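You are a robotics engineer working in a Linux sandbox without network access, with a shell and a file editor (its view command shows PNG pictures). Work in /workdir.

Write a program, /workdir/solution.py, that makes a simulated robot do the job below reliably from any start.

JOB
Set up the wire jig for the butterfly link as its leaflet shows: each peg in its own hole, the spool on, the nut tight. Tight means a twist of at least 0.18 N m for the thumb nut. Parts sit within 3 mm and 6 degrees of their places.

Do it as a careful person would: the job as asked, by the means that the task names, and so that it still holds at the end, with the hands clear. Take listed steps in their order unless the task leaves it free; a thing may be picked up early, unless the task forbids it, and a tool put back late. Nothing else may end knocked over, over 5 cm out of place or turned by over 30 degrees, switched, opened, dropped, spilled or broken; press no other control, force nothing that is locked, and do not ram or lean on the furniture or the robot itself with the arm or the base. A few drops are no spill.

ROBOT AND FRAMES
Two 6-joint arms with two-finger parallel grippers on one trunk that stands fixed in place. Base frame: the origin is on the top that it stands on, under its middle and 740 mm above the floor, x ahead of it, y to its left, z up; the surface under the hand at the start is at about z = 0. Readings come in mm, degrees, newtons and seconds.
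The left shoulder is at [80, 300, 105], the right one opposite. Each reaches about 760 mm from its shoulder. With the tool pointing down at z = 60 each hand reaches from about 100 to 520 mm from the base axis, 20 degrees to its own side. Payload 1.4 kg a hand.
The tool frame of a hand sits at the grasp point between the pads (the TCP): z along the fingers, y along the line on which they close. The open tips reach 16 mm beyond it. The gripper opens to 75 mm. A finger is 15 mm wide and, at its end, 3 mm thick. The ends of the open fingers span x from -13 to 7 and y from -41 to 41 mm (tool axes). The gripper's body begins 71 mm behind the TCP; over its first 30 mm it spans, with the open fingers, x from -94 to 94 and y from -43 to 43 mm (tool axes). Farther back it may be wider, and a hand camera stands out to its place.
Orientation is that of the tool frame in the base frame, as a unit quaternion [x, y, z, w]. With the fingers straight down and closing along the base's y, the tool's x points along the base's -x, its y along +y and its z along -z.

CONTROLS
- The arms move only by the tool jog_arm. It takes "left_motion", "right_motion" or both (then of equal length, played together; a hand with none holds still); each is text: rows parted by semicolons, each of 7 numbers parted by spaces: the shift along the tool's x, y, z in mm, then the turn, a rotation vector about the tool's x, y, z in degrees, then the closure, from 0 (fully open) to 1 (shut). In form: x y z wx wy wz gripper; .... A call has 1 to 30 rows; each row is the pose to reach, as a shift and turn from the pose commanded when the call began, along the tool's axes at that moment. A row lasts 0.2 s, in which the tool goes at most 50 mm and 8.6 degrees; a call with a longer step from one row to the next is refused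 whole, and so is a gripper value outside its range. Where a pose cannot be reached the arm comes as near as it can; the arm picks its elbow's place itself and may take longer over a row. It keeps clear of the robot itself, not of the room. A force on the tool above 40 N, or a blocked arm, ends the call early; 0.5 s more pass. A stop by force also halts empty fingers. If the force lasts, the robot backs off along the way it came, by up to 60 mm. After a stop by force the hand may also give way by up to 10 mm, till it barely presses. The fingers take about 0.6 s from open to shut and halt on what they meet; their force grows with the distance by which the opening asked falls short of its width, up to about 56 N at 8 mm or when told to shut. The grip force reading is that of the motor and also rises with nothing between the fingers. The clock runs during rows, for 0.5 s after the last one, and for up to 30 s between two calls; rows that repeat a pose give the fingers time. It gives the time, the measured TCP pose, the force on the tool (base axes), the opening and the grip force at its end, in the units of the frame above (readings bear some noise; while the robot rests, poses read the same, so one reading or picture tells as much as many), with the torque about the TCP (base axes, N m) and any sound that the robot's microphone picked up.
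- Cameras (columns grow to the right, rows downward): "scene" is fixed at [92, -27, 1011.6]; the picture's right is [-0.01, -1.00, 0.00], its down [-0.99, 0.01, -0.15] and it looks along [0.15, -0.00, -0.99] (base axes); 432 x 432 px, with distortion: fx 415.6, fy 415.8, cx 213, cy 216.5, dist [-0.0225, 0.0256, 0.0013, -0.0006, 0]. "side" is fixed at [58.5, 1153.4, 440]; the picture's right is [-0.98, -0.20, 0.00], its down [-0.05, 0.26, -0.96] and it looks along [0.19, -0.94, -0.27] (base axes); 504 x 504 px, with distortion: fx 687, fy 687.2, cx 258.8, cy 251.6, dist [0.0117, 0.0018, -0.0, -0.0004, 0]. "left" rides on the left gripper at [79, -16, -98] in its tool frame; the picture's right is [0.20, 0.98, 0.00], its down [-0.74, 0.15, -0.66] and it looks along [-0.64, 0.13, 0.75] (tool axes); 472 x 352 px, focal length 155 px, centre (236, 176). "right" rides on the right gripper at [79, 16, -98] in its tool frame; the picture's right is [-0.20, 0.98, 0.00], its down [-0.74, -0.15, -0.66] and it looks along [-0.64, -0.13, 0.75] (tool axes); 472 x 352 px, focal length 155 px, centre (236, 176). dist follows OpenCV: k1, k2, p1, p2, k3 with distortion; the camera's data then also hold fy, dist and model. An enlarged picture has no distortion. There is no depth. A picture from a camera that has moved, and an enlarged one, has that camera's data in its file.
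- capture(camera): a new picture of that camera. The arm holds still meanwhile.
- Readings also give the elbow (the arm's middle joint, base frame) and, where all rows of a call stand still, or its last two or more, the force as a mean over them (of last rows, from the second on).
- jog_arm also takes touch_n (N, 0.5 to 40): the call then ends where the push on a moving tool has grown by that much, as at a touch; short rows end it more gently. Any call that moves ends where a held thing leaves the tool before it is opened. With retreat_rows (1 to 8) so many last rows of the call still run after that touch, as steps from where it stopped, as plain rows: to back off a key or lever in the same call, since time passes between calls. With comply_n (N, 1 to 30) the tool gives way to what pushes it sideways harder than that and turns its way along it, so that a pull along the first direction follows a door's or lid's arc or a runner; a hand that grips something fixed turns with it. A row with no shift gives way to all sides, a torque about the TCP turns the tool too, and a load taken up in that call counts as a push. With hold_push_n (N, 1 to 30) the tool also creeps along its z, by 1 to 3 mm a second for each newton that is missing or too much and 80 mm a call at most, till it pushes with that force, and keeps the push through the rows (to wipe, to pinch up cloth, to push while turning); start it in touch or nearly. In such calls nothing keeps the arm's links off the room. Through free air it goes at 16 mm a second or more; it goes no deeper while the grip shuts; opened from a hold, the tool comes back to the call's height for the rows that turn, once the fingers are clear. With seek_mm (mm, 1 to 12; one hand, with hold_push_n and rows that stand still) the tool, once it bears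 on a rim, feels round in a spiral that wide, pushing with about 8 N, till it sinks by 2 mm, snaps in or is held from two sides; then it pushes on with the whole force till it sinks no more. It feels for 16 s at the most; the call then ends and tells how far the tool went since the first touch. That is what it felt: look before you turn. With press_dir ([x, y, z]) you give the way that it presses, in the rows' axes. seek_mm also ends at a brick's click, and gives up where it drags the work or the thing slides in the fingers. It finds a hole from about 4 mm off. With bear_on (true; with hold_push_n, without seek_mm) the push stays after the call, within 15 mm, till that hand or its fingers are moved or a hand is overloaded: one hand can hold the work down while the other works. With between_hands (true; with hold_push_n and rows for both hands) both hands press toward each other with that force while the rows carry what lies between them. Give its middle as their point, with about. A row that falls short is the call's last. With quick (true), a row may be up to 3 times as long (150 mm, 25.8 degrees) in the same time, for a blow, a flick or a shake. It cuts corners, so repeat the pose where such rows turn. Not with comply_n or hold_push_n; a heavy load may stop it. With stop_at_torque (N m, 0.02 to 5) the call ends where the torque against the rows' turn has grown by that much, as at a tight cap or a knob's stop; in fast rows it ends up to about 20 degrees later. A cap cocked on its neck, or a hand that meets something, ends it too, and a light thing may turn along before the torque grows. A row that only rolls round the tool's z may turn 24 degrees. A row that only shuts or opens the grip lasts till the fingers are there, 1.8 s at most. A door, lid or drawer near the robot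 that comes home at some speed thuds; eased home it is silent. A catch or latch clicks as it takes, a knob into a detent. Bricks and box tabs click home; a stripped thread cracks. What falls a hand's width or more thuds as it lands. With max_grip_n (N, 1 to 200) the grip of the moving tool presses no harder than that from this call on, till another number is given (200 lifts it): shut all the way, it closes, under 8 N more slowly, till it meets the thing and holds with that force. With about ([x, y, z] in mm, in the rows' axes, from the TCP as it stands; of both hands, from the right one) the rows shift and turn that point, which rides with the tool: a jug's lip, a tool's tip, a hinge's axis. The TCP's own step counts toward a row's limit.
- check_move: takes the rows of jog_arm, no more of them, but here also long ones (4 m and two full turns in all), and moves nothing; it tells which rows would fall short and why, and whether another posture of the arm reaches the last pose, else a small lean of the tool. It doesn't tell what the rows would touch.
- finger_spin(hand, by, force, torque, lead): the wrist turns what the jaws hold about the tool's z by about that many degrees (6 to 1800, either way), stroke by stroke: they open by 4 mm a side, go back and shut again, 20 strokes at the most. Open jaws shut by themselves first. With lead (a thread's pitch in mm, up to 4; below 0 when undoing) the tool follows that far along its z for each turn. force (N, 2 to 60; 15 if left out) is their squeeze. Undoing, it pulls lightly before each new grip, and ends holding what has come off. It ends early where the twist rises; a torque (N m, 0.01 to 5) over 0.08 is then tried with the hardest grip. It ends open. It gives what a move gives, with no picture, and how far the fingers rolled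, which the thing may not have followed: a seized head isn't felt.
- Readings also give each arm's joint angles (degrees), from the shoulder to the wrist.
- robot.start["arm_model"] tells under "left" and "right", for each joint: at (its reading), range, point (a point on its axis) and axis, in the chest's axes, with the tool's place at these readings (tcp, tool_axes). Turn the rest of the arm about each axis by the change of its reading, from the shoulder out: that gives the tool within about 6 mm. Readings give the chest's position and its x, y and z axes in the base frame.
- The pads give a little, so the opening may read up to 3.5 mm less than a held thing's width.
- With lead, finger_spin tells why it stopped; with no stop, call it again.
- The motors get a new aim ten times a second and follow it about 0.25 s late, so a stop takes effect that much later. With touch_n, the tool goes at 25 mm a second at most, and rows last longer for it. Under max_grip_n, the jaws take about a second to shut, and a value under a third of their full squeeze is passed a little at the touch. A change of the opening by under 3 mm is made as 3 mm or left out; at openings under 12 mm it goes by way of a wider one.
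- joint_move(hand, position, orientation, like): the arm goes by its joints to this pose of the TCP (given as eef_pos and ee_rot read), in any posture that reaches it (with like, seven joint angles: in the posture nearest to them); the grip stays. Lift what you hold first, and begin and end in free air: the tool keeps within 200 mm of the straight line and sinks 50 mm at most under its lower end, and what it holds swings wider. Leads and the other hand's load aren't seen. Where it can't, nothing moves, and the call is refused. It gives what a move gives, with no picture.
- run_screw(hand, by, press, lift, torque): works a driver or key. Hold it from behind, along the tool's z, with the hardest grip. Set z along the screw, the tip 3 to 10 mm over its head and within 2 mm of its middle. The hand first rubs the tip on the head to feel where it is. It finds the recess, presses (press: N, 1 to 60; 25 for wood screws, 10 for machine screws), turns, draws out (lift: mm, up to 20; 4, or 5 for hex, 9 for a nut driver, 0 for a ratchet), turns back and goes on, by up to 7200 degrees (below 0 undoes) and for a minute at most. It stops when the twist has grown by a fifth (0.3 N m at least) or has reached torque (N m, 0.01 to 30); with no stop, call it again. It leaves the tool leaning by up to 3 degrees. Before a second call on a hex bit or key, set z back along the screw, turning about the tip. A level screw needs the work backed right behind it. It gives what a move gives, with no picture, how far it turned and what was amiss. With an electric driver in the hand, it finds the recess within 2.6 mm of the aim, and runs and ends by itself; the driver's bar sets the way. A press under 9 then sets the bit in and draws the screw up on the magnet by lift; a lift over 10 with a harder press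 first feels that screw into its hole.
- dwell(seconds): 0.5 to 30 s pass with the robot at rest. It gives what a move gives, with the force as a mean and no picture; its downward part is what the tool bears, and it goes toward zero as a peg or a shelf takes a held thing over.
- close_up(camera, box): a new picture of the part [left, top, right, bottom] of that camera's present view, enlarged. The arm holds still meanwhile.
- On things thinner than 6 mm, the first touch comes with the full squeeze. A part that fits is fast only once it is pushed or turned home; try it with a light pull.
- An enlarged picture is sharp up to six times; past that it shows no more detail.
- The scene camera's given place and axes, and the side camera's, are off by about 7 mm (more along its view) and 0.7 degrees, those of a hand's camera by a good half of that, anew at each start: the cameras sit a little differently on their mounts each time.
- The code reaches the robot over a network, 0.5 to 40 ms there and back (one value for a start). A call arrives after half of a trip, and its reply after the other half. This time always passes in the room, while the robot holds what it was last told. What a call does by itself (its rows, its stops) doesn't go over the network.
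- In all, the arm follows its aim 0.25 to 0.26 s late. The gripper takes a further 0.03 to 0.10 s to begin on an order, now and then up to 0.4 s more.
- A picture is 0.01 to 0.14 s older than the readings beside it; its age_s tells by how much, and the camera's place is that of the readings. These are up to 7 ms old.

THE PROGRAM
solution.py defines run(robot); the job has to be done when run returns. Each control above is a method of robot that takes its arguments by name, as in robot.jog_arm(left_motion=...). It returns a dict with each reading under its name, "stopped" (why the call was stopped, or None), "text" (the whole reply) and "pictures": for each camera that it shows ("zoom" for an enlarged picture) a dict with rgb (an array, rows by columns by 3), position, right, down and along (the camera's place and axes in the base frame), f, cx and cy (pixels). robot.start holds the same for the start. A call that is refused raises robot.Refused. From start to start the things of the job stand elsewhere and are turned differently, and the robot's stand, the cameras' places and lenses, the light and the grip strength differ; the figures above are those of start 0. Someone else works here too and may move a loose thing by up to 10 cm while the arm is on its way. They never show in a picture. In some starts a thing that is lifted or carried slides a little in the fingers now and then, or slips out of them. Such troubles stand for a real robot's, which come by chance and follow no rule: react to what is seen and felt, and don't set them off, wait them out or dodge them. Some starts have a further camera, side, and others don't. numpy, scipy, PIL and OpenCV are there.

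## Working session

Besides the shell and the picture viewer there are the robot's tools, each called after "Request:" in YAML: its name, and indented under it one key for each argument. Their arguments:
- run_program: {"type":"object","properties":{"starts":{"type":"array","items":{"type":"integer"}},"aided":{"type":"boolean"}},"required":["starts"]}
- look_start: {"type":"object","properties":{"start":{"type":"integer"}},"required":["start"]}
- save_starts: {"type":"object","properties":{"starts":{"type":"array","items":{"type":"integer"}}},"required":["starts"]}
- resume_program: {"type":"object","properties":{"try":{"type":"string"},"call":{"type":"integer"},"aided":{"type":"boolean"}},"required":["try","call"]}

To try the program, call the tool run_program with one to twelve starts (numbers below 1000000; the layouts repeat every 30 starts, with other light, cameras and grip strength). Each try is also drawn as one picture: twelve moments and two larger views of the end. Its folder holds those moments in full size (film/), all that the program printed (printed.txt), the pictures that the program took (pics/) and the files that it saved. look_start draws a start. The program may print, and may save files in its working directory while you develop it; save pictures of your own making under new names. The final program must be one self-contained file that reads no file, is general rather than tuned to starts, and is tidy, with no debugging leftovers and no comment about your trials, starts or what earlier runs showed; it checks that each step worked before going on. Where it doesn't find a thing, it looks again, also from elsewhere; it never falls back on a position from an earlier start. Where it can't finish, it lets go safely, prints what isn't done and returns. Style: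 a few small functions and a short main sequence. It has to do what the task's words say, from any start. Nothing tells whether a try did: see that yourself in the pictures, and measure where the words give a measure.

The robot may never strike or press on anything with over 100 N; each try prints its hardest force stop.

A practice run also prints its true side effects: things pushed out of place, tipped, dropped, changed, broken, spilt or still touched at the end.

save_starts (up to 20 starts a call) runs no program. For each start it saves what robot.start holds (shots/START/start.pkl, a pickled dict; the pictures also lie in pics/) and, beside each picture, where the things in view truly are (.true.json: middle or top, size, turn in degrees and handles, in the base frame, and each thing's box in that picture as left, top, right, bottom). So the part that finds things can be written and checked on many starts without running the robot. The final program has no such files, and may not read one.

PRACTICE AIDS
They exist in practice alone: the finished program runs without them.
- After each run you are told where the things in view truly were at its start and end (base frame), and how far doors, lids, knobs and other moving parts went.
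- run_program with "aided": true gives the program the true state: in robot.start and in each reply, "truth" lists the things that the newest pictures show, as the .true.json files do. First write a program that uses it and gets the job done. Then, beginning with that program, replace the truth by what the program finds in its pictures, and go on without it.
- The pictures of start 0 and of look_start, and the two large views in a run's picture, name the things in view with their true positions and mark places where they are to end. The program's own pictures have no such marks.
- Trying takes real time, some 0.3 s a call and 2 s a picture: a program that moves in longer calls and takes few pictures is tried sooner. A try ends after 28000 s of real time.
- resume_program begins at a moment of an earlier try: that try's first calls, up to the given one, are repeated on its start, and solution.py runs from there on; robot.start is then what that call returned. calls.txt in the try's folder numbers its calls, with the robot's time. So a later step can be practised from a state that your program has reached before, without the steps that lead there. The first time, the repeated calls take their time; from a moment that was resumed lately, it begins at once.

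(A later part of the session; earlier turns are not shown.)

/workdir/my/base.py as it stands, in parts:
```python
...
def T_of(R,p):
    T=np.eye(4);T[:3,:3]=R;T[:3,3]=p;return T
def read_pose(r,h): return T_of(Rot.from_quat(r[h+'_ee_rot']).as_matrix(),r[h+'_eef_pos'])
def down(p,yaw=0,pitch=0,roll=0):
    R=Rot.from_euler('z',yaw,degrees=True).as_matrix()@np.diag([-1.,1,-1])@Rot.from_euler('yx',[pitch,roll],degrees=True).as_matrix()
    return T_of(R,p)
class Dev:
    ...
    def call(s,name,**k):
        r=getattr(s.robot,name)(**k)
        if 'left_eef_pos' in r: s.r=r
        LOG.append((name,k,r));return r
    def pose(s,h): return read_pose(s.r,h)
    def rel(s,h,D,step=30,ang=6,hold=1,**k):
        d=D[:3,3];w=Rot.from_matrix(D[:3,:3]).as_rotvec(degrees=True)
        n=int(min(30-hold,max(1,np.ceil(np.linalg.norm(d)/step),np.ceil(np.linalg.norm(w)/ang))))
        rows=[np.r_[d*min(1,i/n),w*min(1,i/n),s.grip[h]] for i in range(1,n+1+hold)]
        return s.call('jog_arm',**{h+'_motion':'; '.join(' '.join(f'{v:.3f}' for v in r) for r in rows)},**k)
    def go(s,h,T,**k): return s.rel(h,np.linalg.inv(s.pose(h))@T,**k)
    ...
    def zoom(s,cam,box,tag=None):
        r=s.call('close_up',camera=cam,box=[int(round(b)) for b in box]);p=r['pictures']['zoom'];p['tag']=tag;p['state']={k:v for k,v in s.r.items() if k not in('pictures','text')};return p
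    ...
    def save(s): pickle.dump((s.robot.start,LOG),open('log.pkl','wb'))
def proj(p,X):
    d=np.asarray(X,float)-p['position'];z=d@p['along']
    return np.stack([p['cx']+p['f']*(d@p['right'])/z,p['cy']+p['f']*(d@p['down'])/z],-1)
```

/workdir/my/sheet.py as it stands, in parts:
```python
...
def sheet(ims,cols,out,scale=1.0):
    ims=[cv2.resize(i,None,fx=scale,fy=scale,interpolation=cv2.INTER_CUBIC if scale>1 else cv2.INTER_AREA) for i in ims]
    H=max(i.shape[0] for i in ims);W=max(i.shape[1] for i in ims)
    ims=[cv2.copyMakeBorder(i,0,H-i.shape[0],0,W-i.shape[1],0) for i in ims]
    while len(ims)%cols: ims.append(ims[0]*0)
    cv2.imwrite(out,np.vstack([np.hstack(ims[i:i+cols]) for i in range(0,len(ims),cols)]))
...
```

View /workdir/my/a.png

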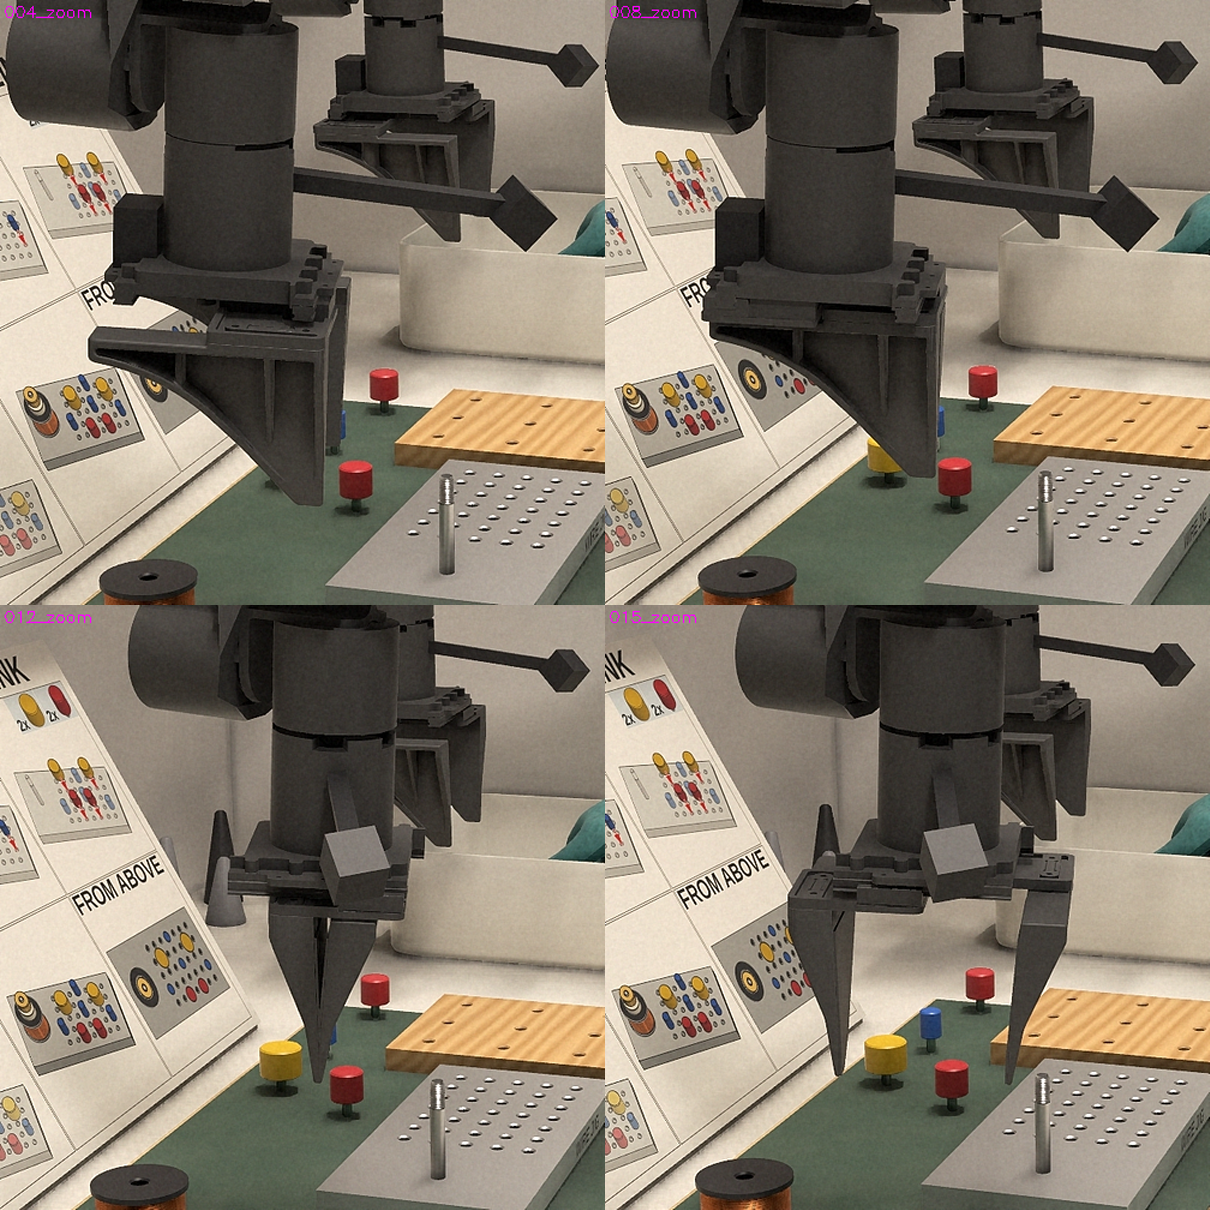

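View /workdir/my/b.png

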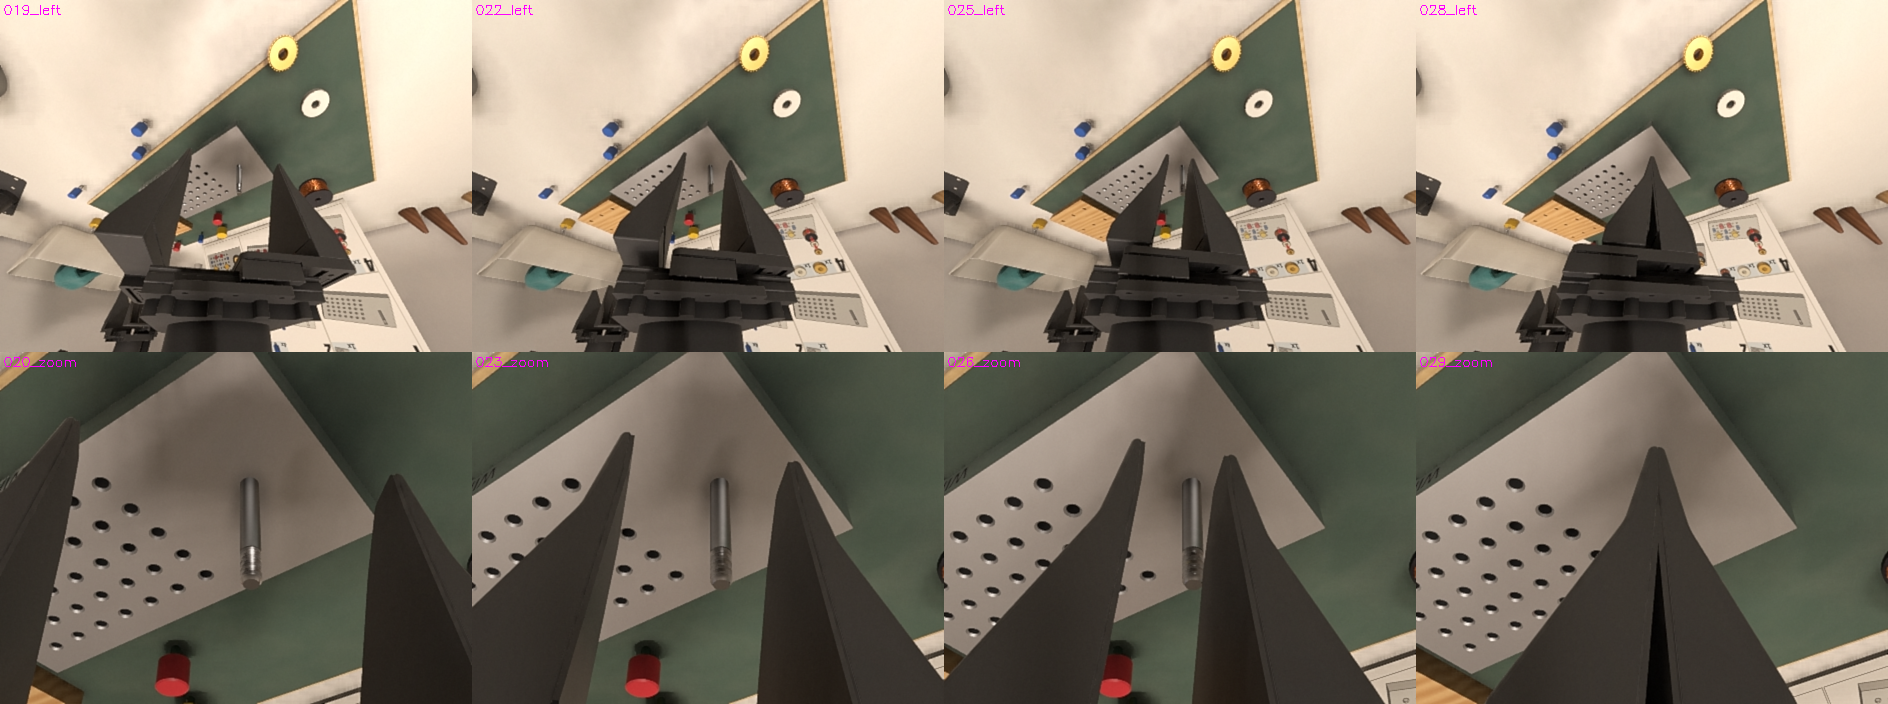

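```bash
cd /workdir && cat > my/jigdim.py <<'E'
import cv2,json,numpy as np
np.set_printoptions(precision=2,suppress=True,linewidth=200)
im=cv2.imread('runs/003_start0/pics/004_zoom.png');c=json.load(open('runs/003_start0/pics/004_zoom.json'))
g=im[...,2].astype(float)
m=(g>150)&(im[...,0]>150)
n,l,st,ce=cv2.connectedComponentsWithStats(m.astype(np.uint8))
k=1+np.argmax(st[1:,4]*(st[1:,1]<200));pl=(l==k).astype(np.uint8)
cs,hi=cv2.findContours(pl,cv2.RETR_CCOMP,cv2.CHAIN_APPROX_NONE)
def bp(uv,z):
    uv=np.asarray(uv,float);d=np.array(c['along'])+np.outer((uv[:,0]-c['cx'])/c['f'],c['right'])+np.outer((uv[:,1]-c['cy'])/c['f'],c['down'])
    return c['position']+d*((z-c['position'][2])/d[:,2])[:,None]
out=max(cs,key=cv2.contourArea)[:,0]
P=bp(out,26)[:,:2];r=cv2.minAreaRect(P.astype(np.float32));print(r)
H=[]
for q in cs:
    a=cv2.contourArea(q)
    if 30<a<300:
        M=cv2.moments(q);H.append([M['m10']/a,M['m01']/a,a])
H=np.array(H);X=bp(H[:,:2],26)[:,:2]-r[0]
a=np.radians(-94);X=X@np.array([[np.cos(a),-np.sin(a)],[np.sin(a),np.cos(a)]])
print(X[np.lexsort((X[:,0].round(-0),(X[:,1]/18).round()))].reshape(5,7,2).transpose(2,0,1), np.sqrt(H[:,2].mean()/np.pi)*2*1000/c['f'])
E
python3 my/jigdim.py
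cat >> my/base.py <<'E'
class Kin:
    def __init__(s,start,h):
        m=start['arm_model'][h];k=[0,1,3,4,5,6];s.k=k
        s.at=np.array(m['at'])[k];s.lim=np.array(m['range'])[k];s.pt=np.array(m['point'])[k]+start['chest position']
        s.ax=np.array(m['axis'])[k];s.ax/=np.linalg.norm(s.ax,axis=1)[:,None]
        s.T0=T_of(Rot.from_matrix(np.array(m['tool_axes']).T).as_matrix(),np.add(m['tcp'],start['chest position']))
    def fk(s,q,jac=False):
        Rs=Rot.from_rotvec(s.ax*np.radians(q-s.at)[:,None]).as_matrix();R=np.eye(3);p=np.zeros(3);A=[];P=[]
        for Rj,a,pt in zip(Rs,s.ax,s.pt):
            A.append(R@a);P.append(R@pt+p);p=p+R@(pt-Rj@pt);R=R@Rj
        T=T_of(R,p)@s.T0
        if not jac: return T
        A=np.array(A);return T,np.vstack([np.cross(A,T[:3,3]-np.array(P)).T*np.pi/180,A.T])
    def ik(s,T,q=None):
        q=s.at.copy() if q is None else q.copy();w=np.array([1,1,1,3,3,3.])
        for i in range(60):
            F,J=s.fk(q,True);e=np.r_[T[:3,3]-F[:3,3],Rot.from_matrix(T[:3,:3]@F[:3,:3].T).as_rotvec(degrees=True)]*w
            if np.abs(e).max()<.01: return q,0.
            J=J*w[:,None];dq=np.linalg.solve(J.T@J+.02*np.eye(6),J.T@e);q=np.clip(q+dq*min(1,25/np.abs(dq).max()),s.lim[:,0],s.lim[:,1])
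        return q,np.abs(e).max()
E
cat > my/t.py <<'E'
exec(open('my/base.py').read())
st,LOG=pickle.load(open('runs/004_start0/log.pkl','rb'))
K=Kin(st,'left')
for n,k,r in LOG:
    if n=='jog_arm':
        q=np.array(r['left_joint angles'])[K.k];T=K.fk(q);M=read_pose(r,'left');print(q,T[:3,3]-M[:3,3],Rot.from_matrix(T[:3,:3]@M[:3,:3].T).as_rotvec(degrees=True))
print('reach map: radial distance vs pitch (z=35, roll 0), margin')
for rad in range(100,700,40):
    s=''
    for pitch in range(-60,61,10):
        q,e=K.ik(down([60+rad,300,35],0,pitch));s+=f'{"%4d"%np.min(np.minimum(q-K.lim[:,0],K.lim[:,1]-q)) if e==0 else "   ."}'
    print(rad,s)
print(down([0,0,0],0,30)[:3,2])
E
python3 my/t.py
```

```text
((303.1457214355469, 94.35427856445312), (218.0284423828125, 113.53966522216797), 86.1215591430664)
[[[-21.46  -3.26  14.98  33.09  51.32  69.5   87.75]
  [-21.61  -3.36  14.88  32.96  51.26  69.42  87.59]
  [-21.65  -3.48  14.78  32.92  51.16  69.34  87.52]
  [-21.75  -3.55  14.71  32.86  51.12  69.29  87.38]
  [-21.91  -3.59  14.59  32.82  51.02  69.25  87.36]]

 [[-36.41 -36.42 -36.34 -36.31 -36.27 -36.31 -36.18]
  [-18.28 -18.22 -18.22 -18.06 -18.06 -18.08 -17.95]
  [ -0.01  -0.02   0.     0.05   0.15   0.16   0.22]
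  [ 18.12  18.27  18.27  18.28  18.34  18.32  18.34]
  [ 36.42  36.4   36.41  36.44  36.46  36.52  36.54]]] 8.639833828855588
[ 1.7  9.2 91.8 79.5 89.6  1.3] [0.   0.59 0.01] [-0.04  0.05  0.06]
[ 0.4  9.2 90.9 79.5 89.7 10.9] [-0.15 -0.09  0.21] [-0.1  -0.04  0.05]
[ 0.4  9.2 90.9 79.5 89.8 11.3] [-0.29 -0.    0.09] [-0.13  0.06 -0.13]
[ 0.2  9.1 91.4 79.5 89.9 11.3] [0.13 0.65 0.09] [ 0.02  0.01 -0.04]
[ 0.2  9.1 91.5 79.5 90.  11.3] [0.23 0.54 0.01] [-0.1  -0.03 -0.04]
[ 10.6   2.3  98.6  79.1  90.  -67. ] [-0.16  0.33 -0.37] [ 0.   -0.    0.06]
[ 10.6   2.3  98.6  79.1  90.  -67.3] [-0.04  0.28 -0.37] [ 0.   -0.    0.01]
[ 10.7   2.4  98.6  79.1  90.  -68.3] [-0.14  0.35 -0.1 ] [ 0.04 -0.07 -0.04]
[ 10.8   2.3  99.   78.8  90.  -68.4] [0.43 0.17 0.3 ] [-0.04 -0.16 -0.  ]
[ 31.2  -3.1 109.3  74.1  89.8 -20.3] [-0.12  0.39 -0.29] [ 0.04 -0.05 -0.06]
[ 31.2  -3.1 109.3  74.   89.8 -19.9] [ 0.1   0.18 -0.27] [ 0.04 -0.03 -0.02]
[ 31.3  -3.  109.2  74.1  90.  -19.8] [ 0.01  0.37 -0.02] [ 0.01 -0.06 -0.02]
[ 31.2  -3.  109.2  74.1  89.9 -19.8] [-0.07  0.16 -0.04] [0.07 0.05 0.03]
[ 31.1  -3.  109.2  74.1  89.9 -19.8] [-0.1   0.1  -0.04] [0.07 0.05 0.02]
reach map: radial distance vs pitch (z=35, roll 0), margin
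100    .   .   3  17  20  24  26  24  20  17  13   8   4
140    .   0  13  18  23  29  31  26  20  15   9   4   .
180    .   7  14  21  28  35  33  26  19  12   5   .   .
220    0   9  17  26  34  42  33  25  16   8   0   .   .
260    4  13  23  32  42  42  32  22  12   3   .   .   .
300   10  19  30  40  50  41  30  18   7   .   .   .   .
340   17  27  37  48  52  39  26  13   0   .   .   .   .
380   25  35  46  58  50  36  21   6   .   .   .   .   .
420   34  44  55  62  47  31  14   .   .   .   .   .   .
460   43  54  66  59  42  23   .   .   .   .   .   .   .
500   54  65  72  54  35   9   .   .   .   .   .   .   .
540   65  76  67  47  22   .   .   .   .   .   .   .   .
580   74  78  61  36   .   .   .   .   .   .   .   .   .
620   74  65  40   .   .   .   .   .   .   .   .   .   .
660   64  42   .   .   .   .   .   .   .   .   .   .   .
[-0.5   0.   -0.87]
```

```bash
cd /workdir && cat > my/e2.py <<'E'
def run(robot):
    d=Dev(robot);h='left';K=Kin(robot.start,h)
    C=d.pose(h);cmds=[]
    def cmd(T,**k):
        nonlocal C
        r=d.rel(h,np.linalg.inv(C)@T,**k);C=T.copy();cmds.append((len(LOG)-1,C))
    T0=down([290,90,130],-30);cmd(T0)
    q0,e=K.ik(T0)
    for s in list(range(1,7))+list(range(5,-7,-1))+list(range(-5,5)):
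        cmd(K.fk(q0+s*np.array([.12,.12,.12,.2,.2,.3])),hold=0)
    d.call('dwell',seconds=2);cmds.append((len(LOG)-1,C))
    rng=np.random.default_rng(0)
    for i in range(40):
        cmd(K.fk(q0+rng.uniform(-1,1,6)*np.array([1,1,1,1.5,1.5,2])),hold=i%2)
    pickle.dump(cmds,open('cmds.pkl','wb'))
    d.save()
E
cat my/base.py my/e2.py > solution.py
```

```text
(no output)
```

Request:
run_program:
  starts: [0,6]
  aided: true

```text
start 0: the program ran to its end; ended at 58 s after 70 calls; force stops 0; side effects: none; picture: runs/005_start0/film.png
truly, at the start (base frame, mm): small blue peg middle [166.0, -132.0, 15.0], turned -131.0 degrees; small blue peg middle [197.0, 52.0, 15.0], turned 40.0 degrees; small blue peg middle [436.0, -78.0, 25.0], turned -22.0 degrees; small blue peg middle [178.0, 88.0, 15.0], turned 149.0 degrees; medium red peg middle [392.0, 26.0, 25.0], turned 8.0 degrees; medium red peg middle [429.0, -171.0, 25.0], turned 71.0 degrees; large yellow peg middle [238.0, -253.0, 15.0], turned 32.0 degrees; large yellow peg middle [445.0, -10.0, 25.0], turned 154.0 degrees; copper wire spool middle [446.0, 221.0, 25.0], turned 96.0 degrees; brake collar middle [293.0, 279.0, 15.0], turned -116.0 degrees; thumb nut middle [226.0, 271.0, 17.0], turned -6.0 degrees; teal t-shirt middle [308.0, -470.0, 36.0], its own corners (two of the hem, then the upper outer ends) [[307.0, -549.0, 5.0], [304.0, -476.0, 5.0], [410.0, -427.0, 5.0], [228.0, -519.0, 5.0]], the middle of its top edge [337.0, -387.0, 9.0], 20% lying open; white basket middle [317.0, -473.0, 43.0], turned -4.0 degrees; wire jig middle [300.0, 82.0, 46.0], turned -94.0 degrees; short white ring cone middle [638.0, -325.0, 28.0], turned -94.0 degrees; tall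 white ring cone middle [671.0, -282.0, 40.0], turned -94.0 degrees
truly, at the end (base frame, mm): small blue peg middle [166.0, -132.0, 15.0], turned -131.0 degrees; small blue peg middle [197.0, 52.0, 15.0], turned 40.0 degrees; small blue peg middle [436.0, -78.0, 25.0], turned -22.0 degrees; small blue peg middle [178.0, 88.0, 15.0], turned 149.0 degrees; medium red peg middle [392.0, 26.0, 25.0], turned 8.0 degrees; medium red peg middle [429.0, -171.0, 25.0], turned 71.0 degrees; large yellow peg middle [238.0, -253.0, 15.0], turned 32.0 degrees; large yellow peg middle [445.0, -10.0, 25.0], turned 154.0 degrees; copper wire spool middle [446.0, 221.0, 25.0], turned 96.0 degrees; brake collar middle [293.0, 279.0, 15.0], turned -116.0 degrees; thumb nut middle [226.0, 271.0, 17.0], turned -6.0 degrees; wire jig middle [300.0, 82.0, 46.0], turned -94.0 degrees; green project board middle [349.0, 71.0, 13.0], turned -94.0 degrees; teal t-shirt middle [308.0, -470.0, 36.0], its own corners (two of the hem, then the upper outer ends) [[307.0, -549.0, 5.0], [304.0, -476.0, 5.0], [410.0, -427.0, 5.0], [228.0, -519.0, 5.0]], the middle of its top edge [337.0, -387.0, 9.0], 20% lying open; white basket middle [317.0, -473.0, 43.0], turned -4.0 degrees; short white ring cone middle [638.0, -325.0, 28.0], turned -94.0 degrees

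start 6: the program ran to its end; ended at 59 s after 70 calls; force stops 0; side effects: none; picture: runs/005_start6/film.png
truly, at the start (base frame, mm): small blue peg middle [208.0, -120.0, 25.0], turned -15.0 degrees; small blue peg middle [172.0, -174.0, 7.0], turned 101.0 degrees; small blue peg middle [449.0, 167.0, 25.0], turned 136.0 degrees; small blue peg middle [243.0, -72.0, 25.0], turned -41.0 degrees; medium red peg middle [369.0, 89.0, 25.0], turned -149.0 degrees; medium red peg middle [479.0, -142.0, 25.0], turned -15.0 degrees; large yellow peg middle [267.0, -243.0, 15.0], turned 150.0 degrees; large yellow peg middle [465.0, -6.0, 25.0], turned 34.0 degrees; copper wire spool middle [437.0, 50.0, 25.0], turned 89.0 degrees; brake collar middle [230.0, 322.0, 15.0], turned 43.0 degrees; thumb nut middle [195.0, 229.0, 17.0], turned -30.0 degrees; teal t-shirt middle [378.0, -457.0, 36.0], its own corners (two of the hem, then the upper outer ends) [[391.0, -536.0, 5.0], [376.0, -465.0, 5.0], [471.0, -398.0, 5.0], [307.0, -520.0, 5.0]], the middle of its top edge [393.0, -371.0, 9.0], 20% lying open; white basket middle [388.0, -459.0, 43.0], turned 6.0 degrees; wire jig middle [277.0, 85.0, 46.0], turned -84.0 degrees; short brown ring cone middle [608.0, 428.0, 28.0], turned -84.0 degrees; wire jig leaflet middle [589.0, 83.0, 133.0], turned -83.0 degrees
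truly, at the end (base frame, mm): small blue peg middle [208.0, -120.0, 25.0], turned -15.0 degrees; small blue peg middle [172.0, -174.0, 7.0], turned 101.0 degrees; small blue peg middle [449.0, 167.0, 25.0], turned 136.0 degrees; small blue peg middle [243.0, -72.0, 25.0], turned -41.0 degrees; medium red peg middle [369.0, 89.0, 25.0], turned -149.0 degrees; medium red peg middle [479.0, -142.0, 25.0], turned -15.0 degrees; large yellow peg middle [267.0, -243.0, 15.0], turned 150.0 degrees; large yellow peg middle [465.0, -6.0, 25.0], turned 34.0 degrees; copper wire spool middle [437.0, 50.0, 25.0], turned 89.0 degrees; brake collar middle [230.0, 322.0, 15.0], turned 43.0 degrees; thumb nut middle [195.0, 229.0, 17.0], turned -30.0 degrees; wire jig middle [277.0, 85.0, 46.0], turned -84.0 degrees; green project board middle [327.0, 82.0, 13.0], turned -84.0 degrees; teal t-shirt middle [378.0, -457.0, 36.0], its own corners (two of the hem, then the upper outer ends) [[391.0, -536.0, 5.0], [376.0, -465.0, 5.0], [471.0, -398.0, 5.0], [307.0, -520.0, 5.0]], the middle of its top edge [393.0, -371.0, 9.0], 20% lying open; white basket middle [388.0, -459.0, 43.0], turned 6.0 degrees; wire jig leaflet middle [589.0, 83.0, 133.0], turned -83.0 degrees
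```

```bash
cd /workdir && python3 -c "import matplotlib" ; cat > my/plot.py <<'E'
import numpy as np,cv2
def plot(series,W=420,H=300,title='',line=True):
    im=np.full((H,W,3),255,np.uint8);al=np.vstack([np.c_[x,y] for x,y in series]);lo=al.min(0);hi=al.max(0)+1e-9
    for k,(x,y) in enumerate(series):
        p=np.c_[40+(np.array(x)-lo[0])/(hi[0]-lo[0])*(W-50),H-20-(np.array(y)-lo[1])/(hi[1]-lo[1])*(H-40)].astype(np.int32)
        c=[(200,0,0),(0,0,220),(0,150,0),(0,0,0),(200,0,200),(0,180,200)][k%6]
        if line: cv2.polylines(im,[p],False,c,1,cv2.LINE_AA)
        for q in p: cv2.circle(im,tuple(map(int,q)),2,c,-1)
    for t,xy in((f'{hi[1]:.2f}',(0,22)),(f'{lo[1]:.2f}',(0,H-20)),(f'{lo[0]:.2f}',(40,H-4)),(f'{hi[0]:.2f}',(W-45,H-4)),(title,(100,12))): cv2.putText(im,t,xy,0,.38,(0,0,0),1)
    return im
E
cat > my/t.py <<'E'
exec(open('my/base.py').read());exec(open('my/plot.py').read())
import sys;sys.path.insert(0,'my');from sheet import sheet
ims=[]
for run in('005_start0','005_start6'):
    st,LOG=pickle.load(open(f'runs/{run}/log.pkl','rb'));cm=pickle.load(open(f'runs/{run}/cmds.pkl','rb'))
    K=Kin(st,'left');Q=[];M=[]
    for i,C in cm:
        r=LOG[i][2];Q.append(K.ik(C)[0]);M.append(K.ik(read_pose(r,'left'))[0]*0+np.array(r['left_joint angles'])[K.k])
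    Q=np.array(Q);M=np.array(M)
    for j in range(6): ims.append(plot([(np.arange(len(Q)),Q[:,j]),(np.arange(len(Q)),M[:,j])],W=600,H=240,title=f'{run} j{j}'))
    print([LOG[i][2]['left_ft_force'] for i,C in cm[:30:2]])
sheet([ims[k] for j in range(6) for k in(j,j+6)],2,'my/a.png')
E
python3 my/t.py
```

```text
[[-1.9, 0.8, -0.7], [0.2, 1.2, 0.7], [0.1, 0.8, 0.1], [0.9, -0.7, 0.2], [-1.7, 1.8, -1.2], [0.9, -0.2, -0.6], [1.0, -0.8, -0.2], [1.7, -1.0, 0.4], [2.3, -0.8, 0.6], [1.4, -0.4, 0.4], [0.1, -0.3, 0.2], [-1.7, 1.6, -0.9], [-0.9, -0.2, 1.4], [-0.8, 1.5, -1.3], [-1.7, 1.1, -0.5]]
[[-2.1, 0.9, -1.3], [0.1, -0.3, -0.2], [0.2, 1.2, -0.7], [-1.1, 0.8, -0.5], [-0.1, 0.7, -0.5], [1.5, -1.2, 0.3], [1.7, -1.8, 0.9], [0.4, -0.9, -0.9], [-0.4, 0.5, -0.7], [-0.5, 0.5, -0.4], [1.0, -1.2, 0.8], [0.7, 0.6, 0.7], [1.2, -0.4, 0.7], [-0.6, 1.4, -0.6], [0.4, 0.2, 1.1]]Traceback (most recent call last):
  File "<string>", line 1, in <module>
    import matplotlib
ModuleNotFoundError: No module named 'matplotlib'
```

View /workdir/my/a.png

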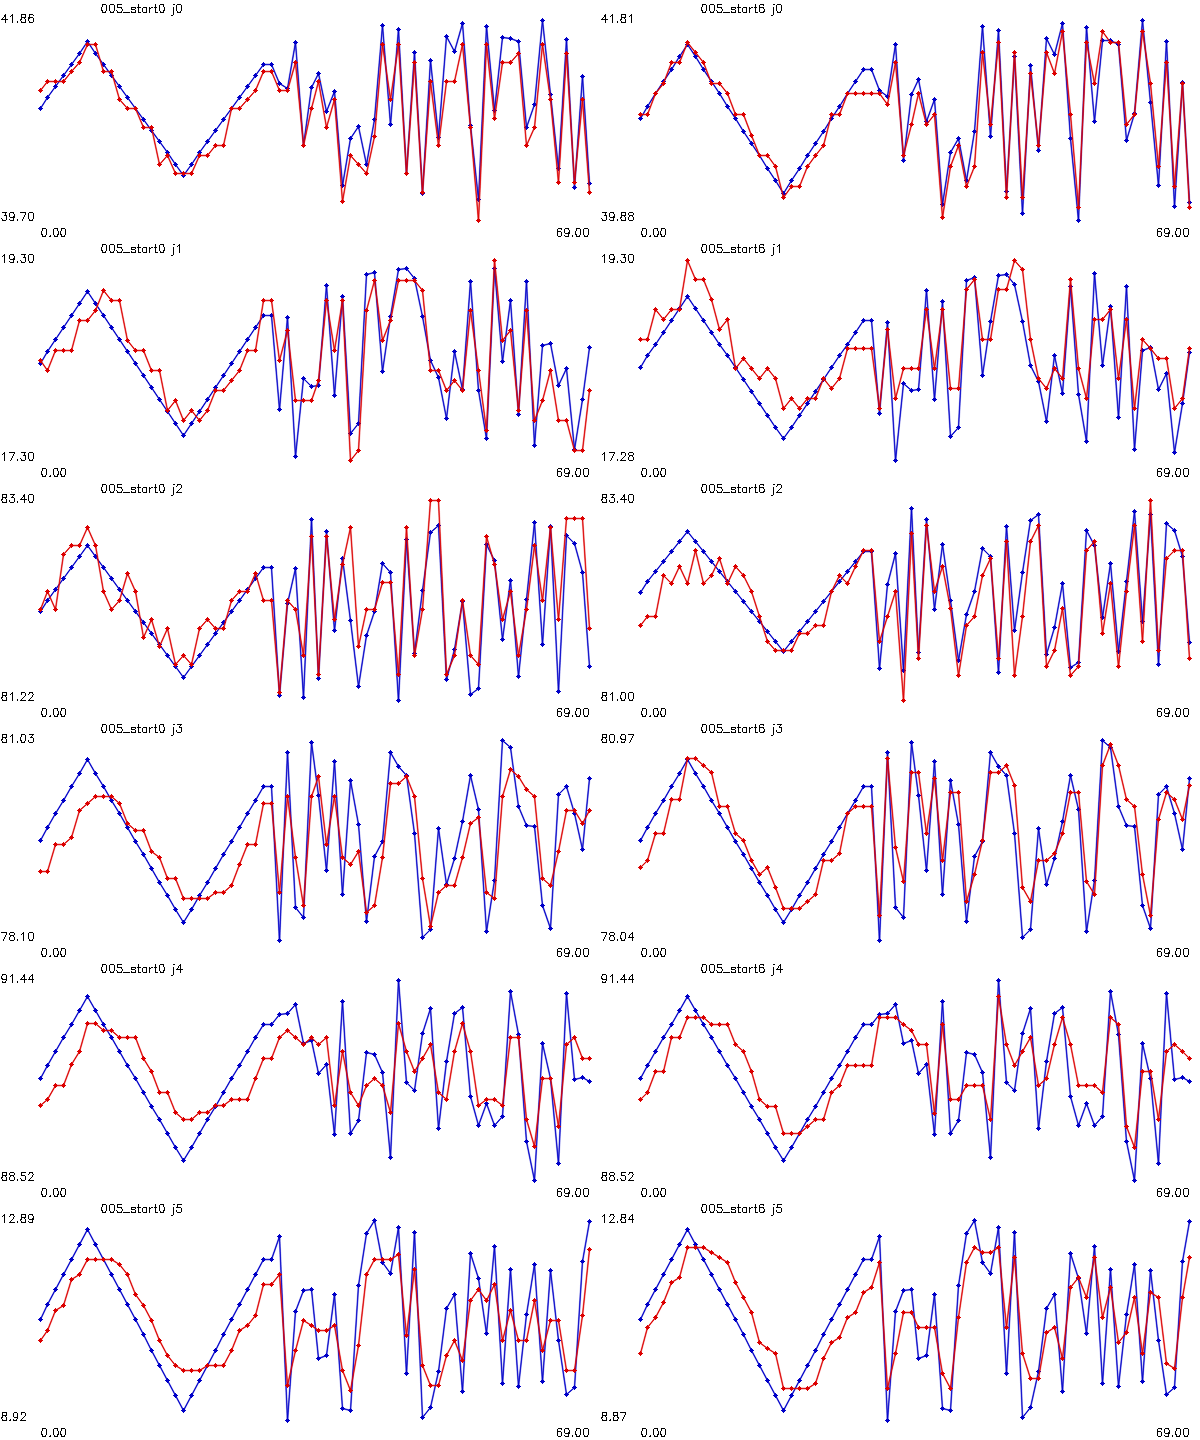

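```bash
cd /workdir && cat > my/t.py <<'E'
exec(open('my/base.py').read());exec(open('my/plot.py').read())
import sys;sys.path.insert(0,'my');from sheet import sheet
ims=[]
for run in('005_start0','005_start6'):
    st,LOG=pickle.load(open(f'runs/{run}/log.pkl','rb'));cm=pickle.load(open(f'runs/{run}/cmds.pkl','rb'))
    Q=np.array([C[:3,3] for i,C in cm]);M=np.array([LOG[i][2]['left_eef_pos'] for i,C in cm])
    for j in range(3): ims.append(plot([(np.arange(len(Q)),Q[:,j]-Q[0,j]),(np.arange(len(Q)),M[:,j]-Q[0,j]),(np.arange(len(Q)),M[:,j]-Q[:,j])],W=600,H=280,title=f'{run} j{j}'))
    print((M-Q)[:29].std(0),(M-Q)[30::2].std(0),(M-Q)[31::2].std(0),(M-Q).mean(0),np.diff([LOG[i][2]['time'] for i,C in cm])[20:36])
sheet([ims[k] for j in range(3) for k in(j,j+3)],2,'my/a.png')
E
python3 my/t.py
```

```text
[0.78 1.78 0.72] [2.21 1.67 1.25] [1.54 1.42 1.42] [ 0.39  0.17 -0.3 ] [0.7 0.7 0.7 0.7 0.7 0.8 0.7 0.7 2.5 0.7 0.9 0.9 0.9 0.7 0.9 0.7]
[0.98 1.33 1.09] [1.61 1.44 1.11] [1.07 1.   1.49] [ 0.31  0.18 -0.34] [0.8 0.7 0.8 0.7 1.  0.7 0.7 0.7 2.5 0.9 0.9 0.7 0.9 0.7 1.  0.7]
```

View /workdir/my/a.png

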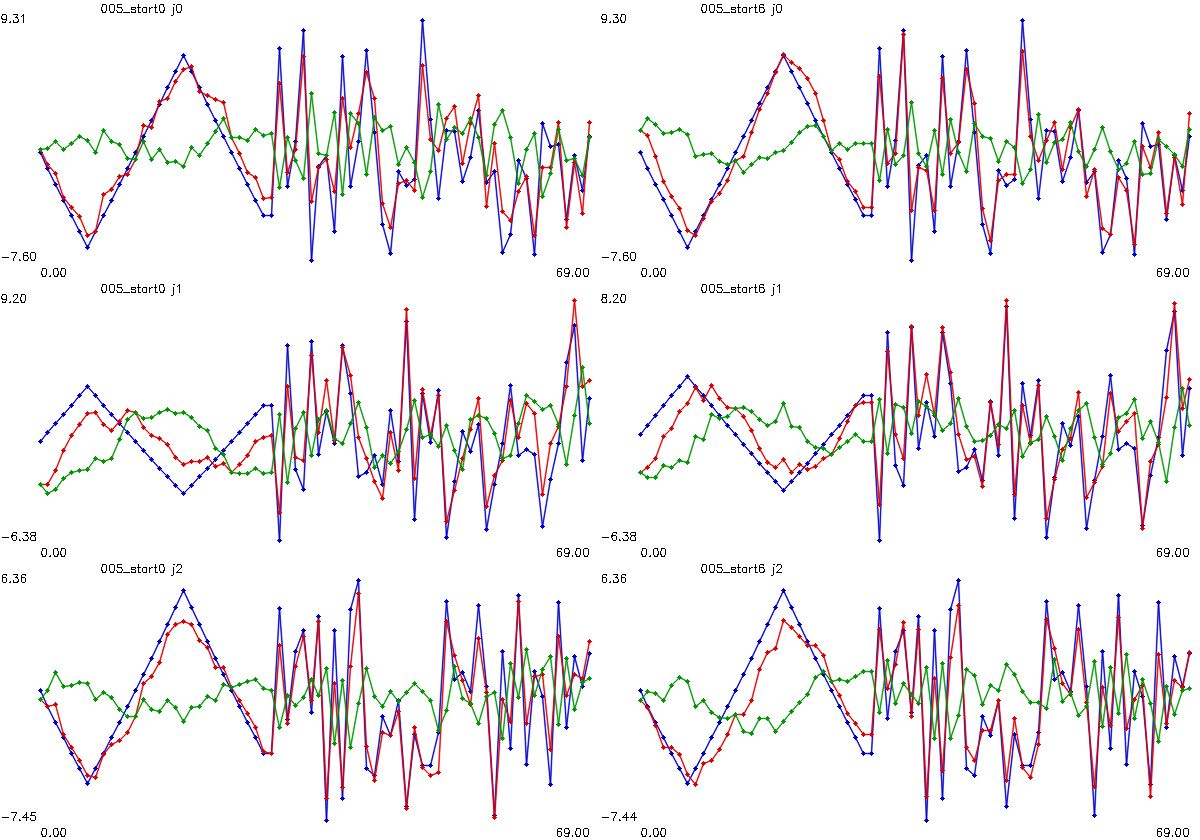

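```bash
cd /workdir && cat > my/e3.py <<'E'
def boxof(p,X,m=4):
    uv=proj(p,X);lo=uv.min(0)-m;hi=uv.max(0)+m;H,W=p['rgb'].shape[:2]
    return [max(lo[0],0),max(lo[1],0),min(hi[0],W),min(hi[1],H)]
def run(robot):
    d=Dev(robot);rng=np.random.default_rng(1)
    J={0:(300,82,-94),6:(277,85,-84),7:(277,43,-88),3:(291,-72,-76),13:(300,51,-84)}
    tr=robot.start['truth'];tr=tr if isinstance(tr,list) else tr.get('things',tr)
    j=[t for t in tr if t['name']=='wire jig'][0];c=np.array(j['centre'][:2]+[26.]);Rj=Rot.from_euler('z',j['yaw'],degrees=True).as_matrix()
    cor=c+np.array([[x,y,0] for x in(-118,118) for y in(-66,66)])@Rj.T
    d.zoom('scene',boxof(robot.start['pictures']['scene'],cor,8))
    for h,sg in(('left',1),('right',-1)):
        K=Kin(robot.start,h);home=d.pose(h);cam=robot.start['pictures'][h]
        Tc=np.linalg.inv(home)@T_of(np.c_[cam['right'],cam['down'],cam['along']],cam['position'])
        d.go(h,down([330,sg*290,170]));n=0
        while n<22:
            p=np.array([rng.uniform(170,400),rng.uniform(-200,250)+c[1]*.5,rng.uniform(110,190)])
            az=np.degrees(np.arctan2(p[1]-sg*300,p[0]-60));T=down(p,az+rng.uniform(-100,100),rng.uniform(-35,20),rng.uniform(-20,20))
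            q,e=K.ik(T)
            if e or np.min(np.minimum(q-K.lim[:,0],K.lim[:,1]-q))<6 or p[1]*sg<-60: continue
            Cm=T@Tc;pp=dict(position=Cm[:3,3],right=Cm[:3,0],down=Cm[:3,1],along=Cm[:3,2],f=cam['f'],cx=236,cy=176,rgb=cam['rgb'])
            uv=proj(pp,c+np.array([[x,y,0] for x in(-25,90) for y in(-40,40)])@Rj.T)
            if uv.min()<12 or uv[:,0].max()>460 or (uv[:,1].max()>165 and not(uv[:,1].max()<230 and (uv[:,0].max()<130 or uv[:,0].min()>330))) or np.linalg.norm(Cm[:3,3]-c)>330: continue
            if (T@[-94,0,-65,1])[0]>470: continue
            n+=1;d.go(h,T,step=45,ang=8)
            if n%4==0:
                for i in range(6): d.go(h,T,hold=0);print(h,n,i,d.pose(h)[:3,3]-p,Rot.from_matrix(d.pose(h)[:3,:3]@T[:3,:3].T).as_rotvec(degrees=True))
            d.zoom(h,boxof(pp,cor))
        d.go(h,down([330,sg*290,190]));d.go(h,down([330,sg*330,190],sg*20))
    d.save()
E
cat my/base.py my/e3.py > solution.py
```

```text
(no output)
```

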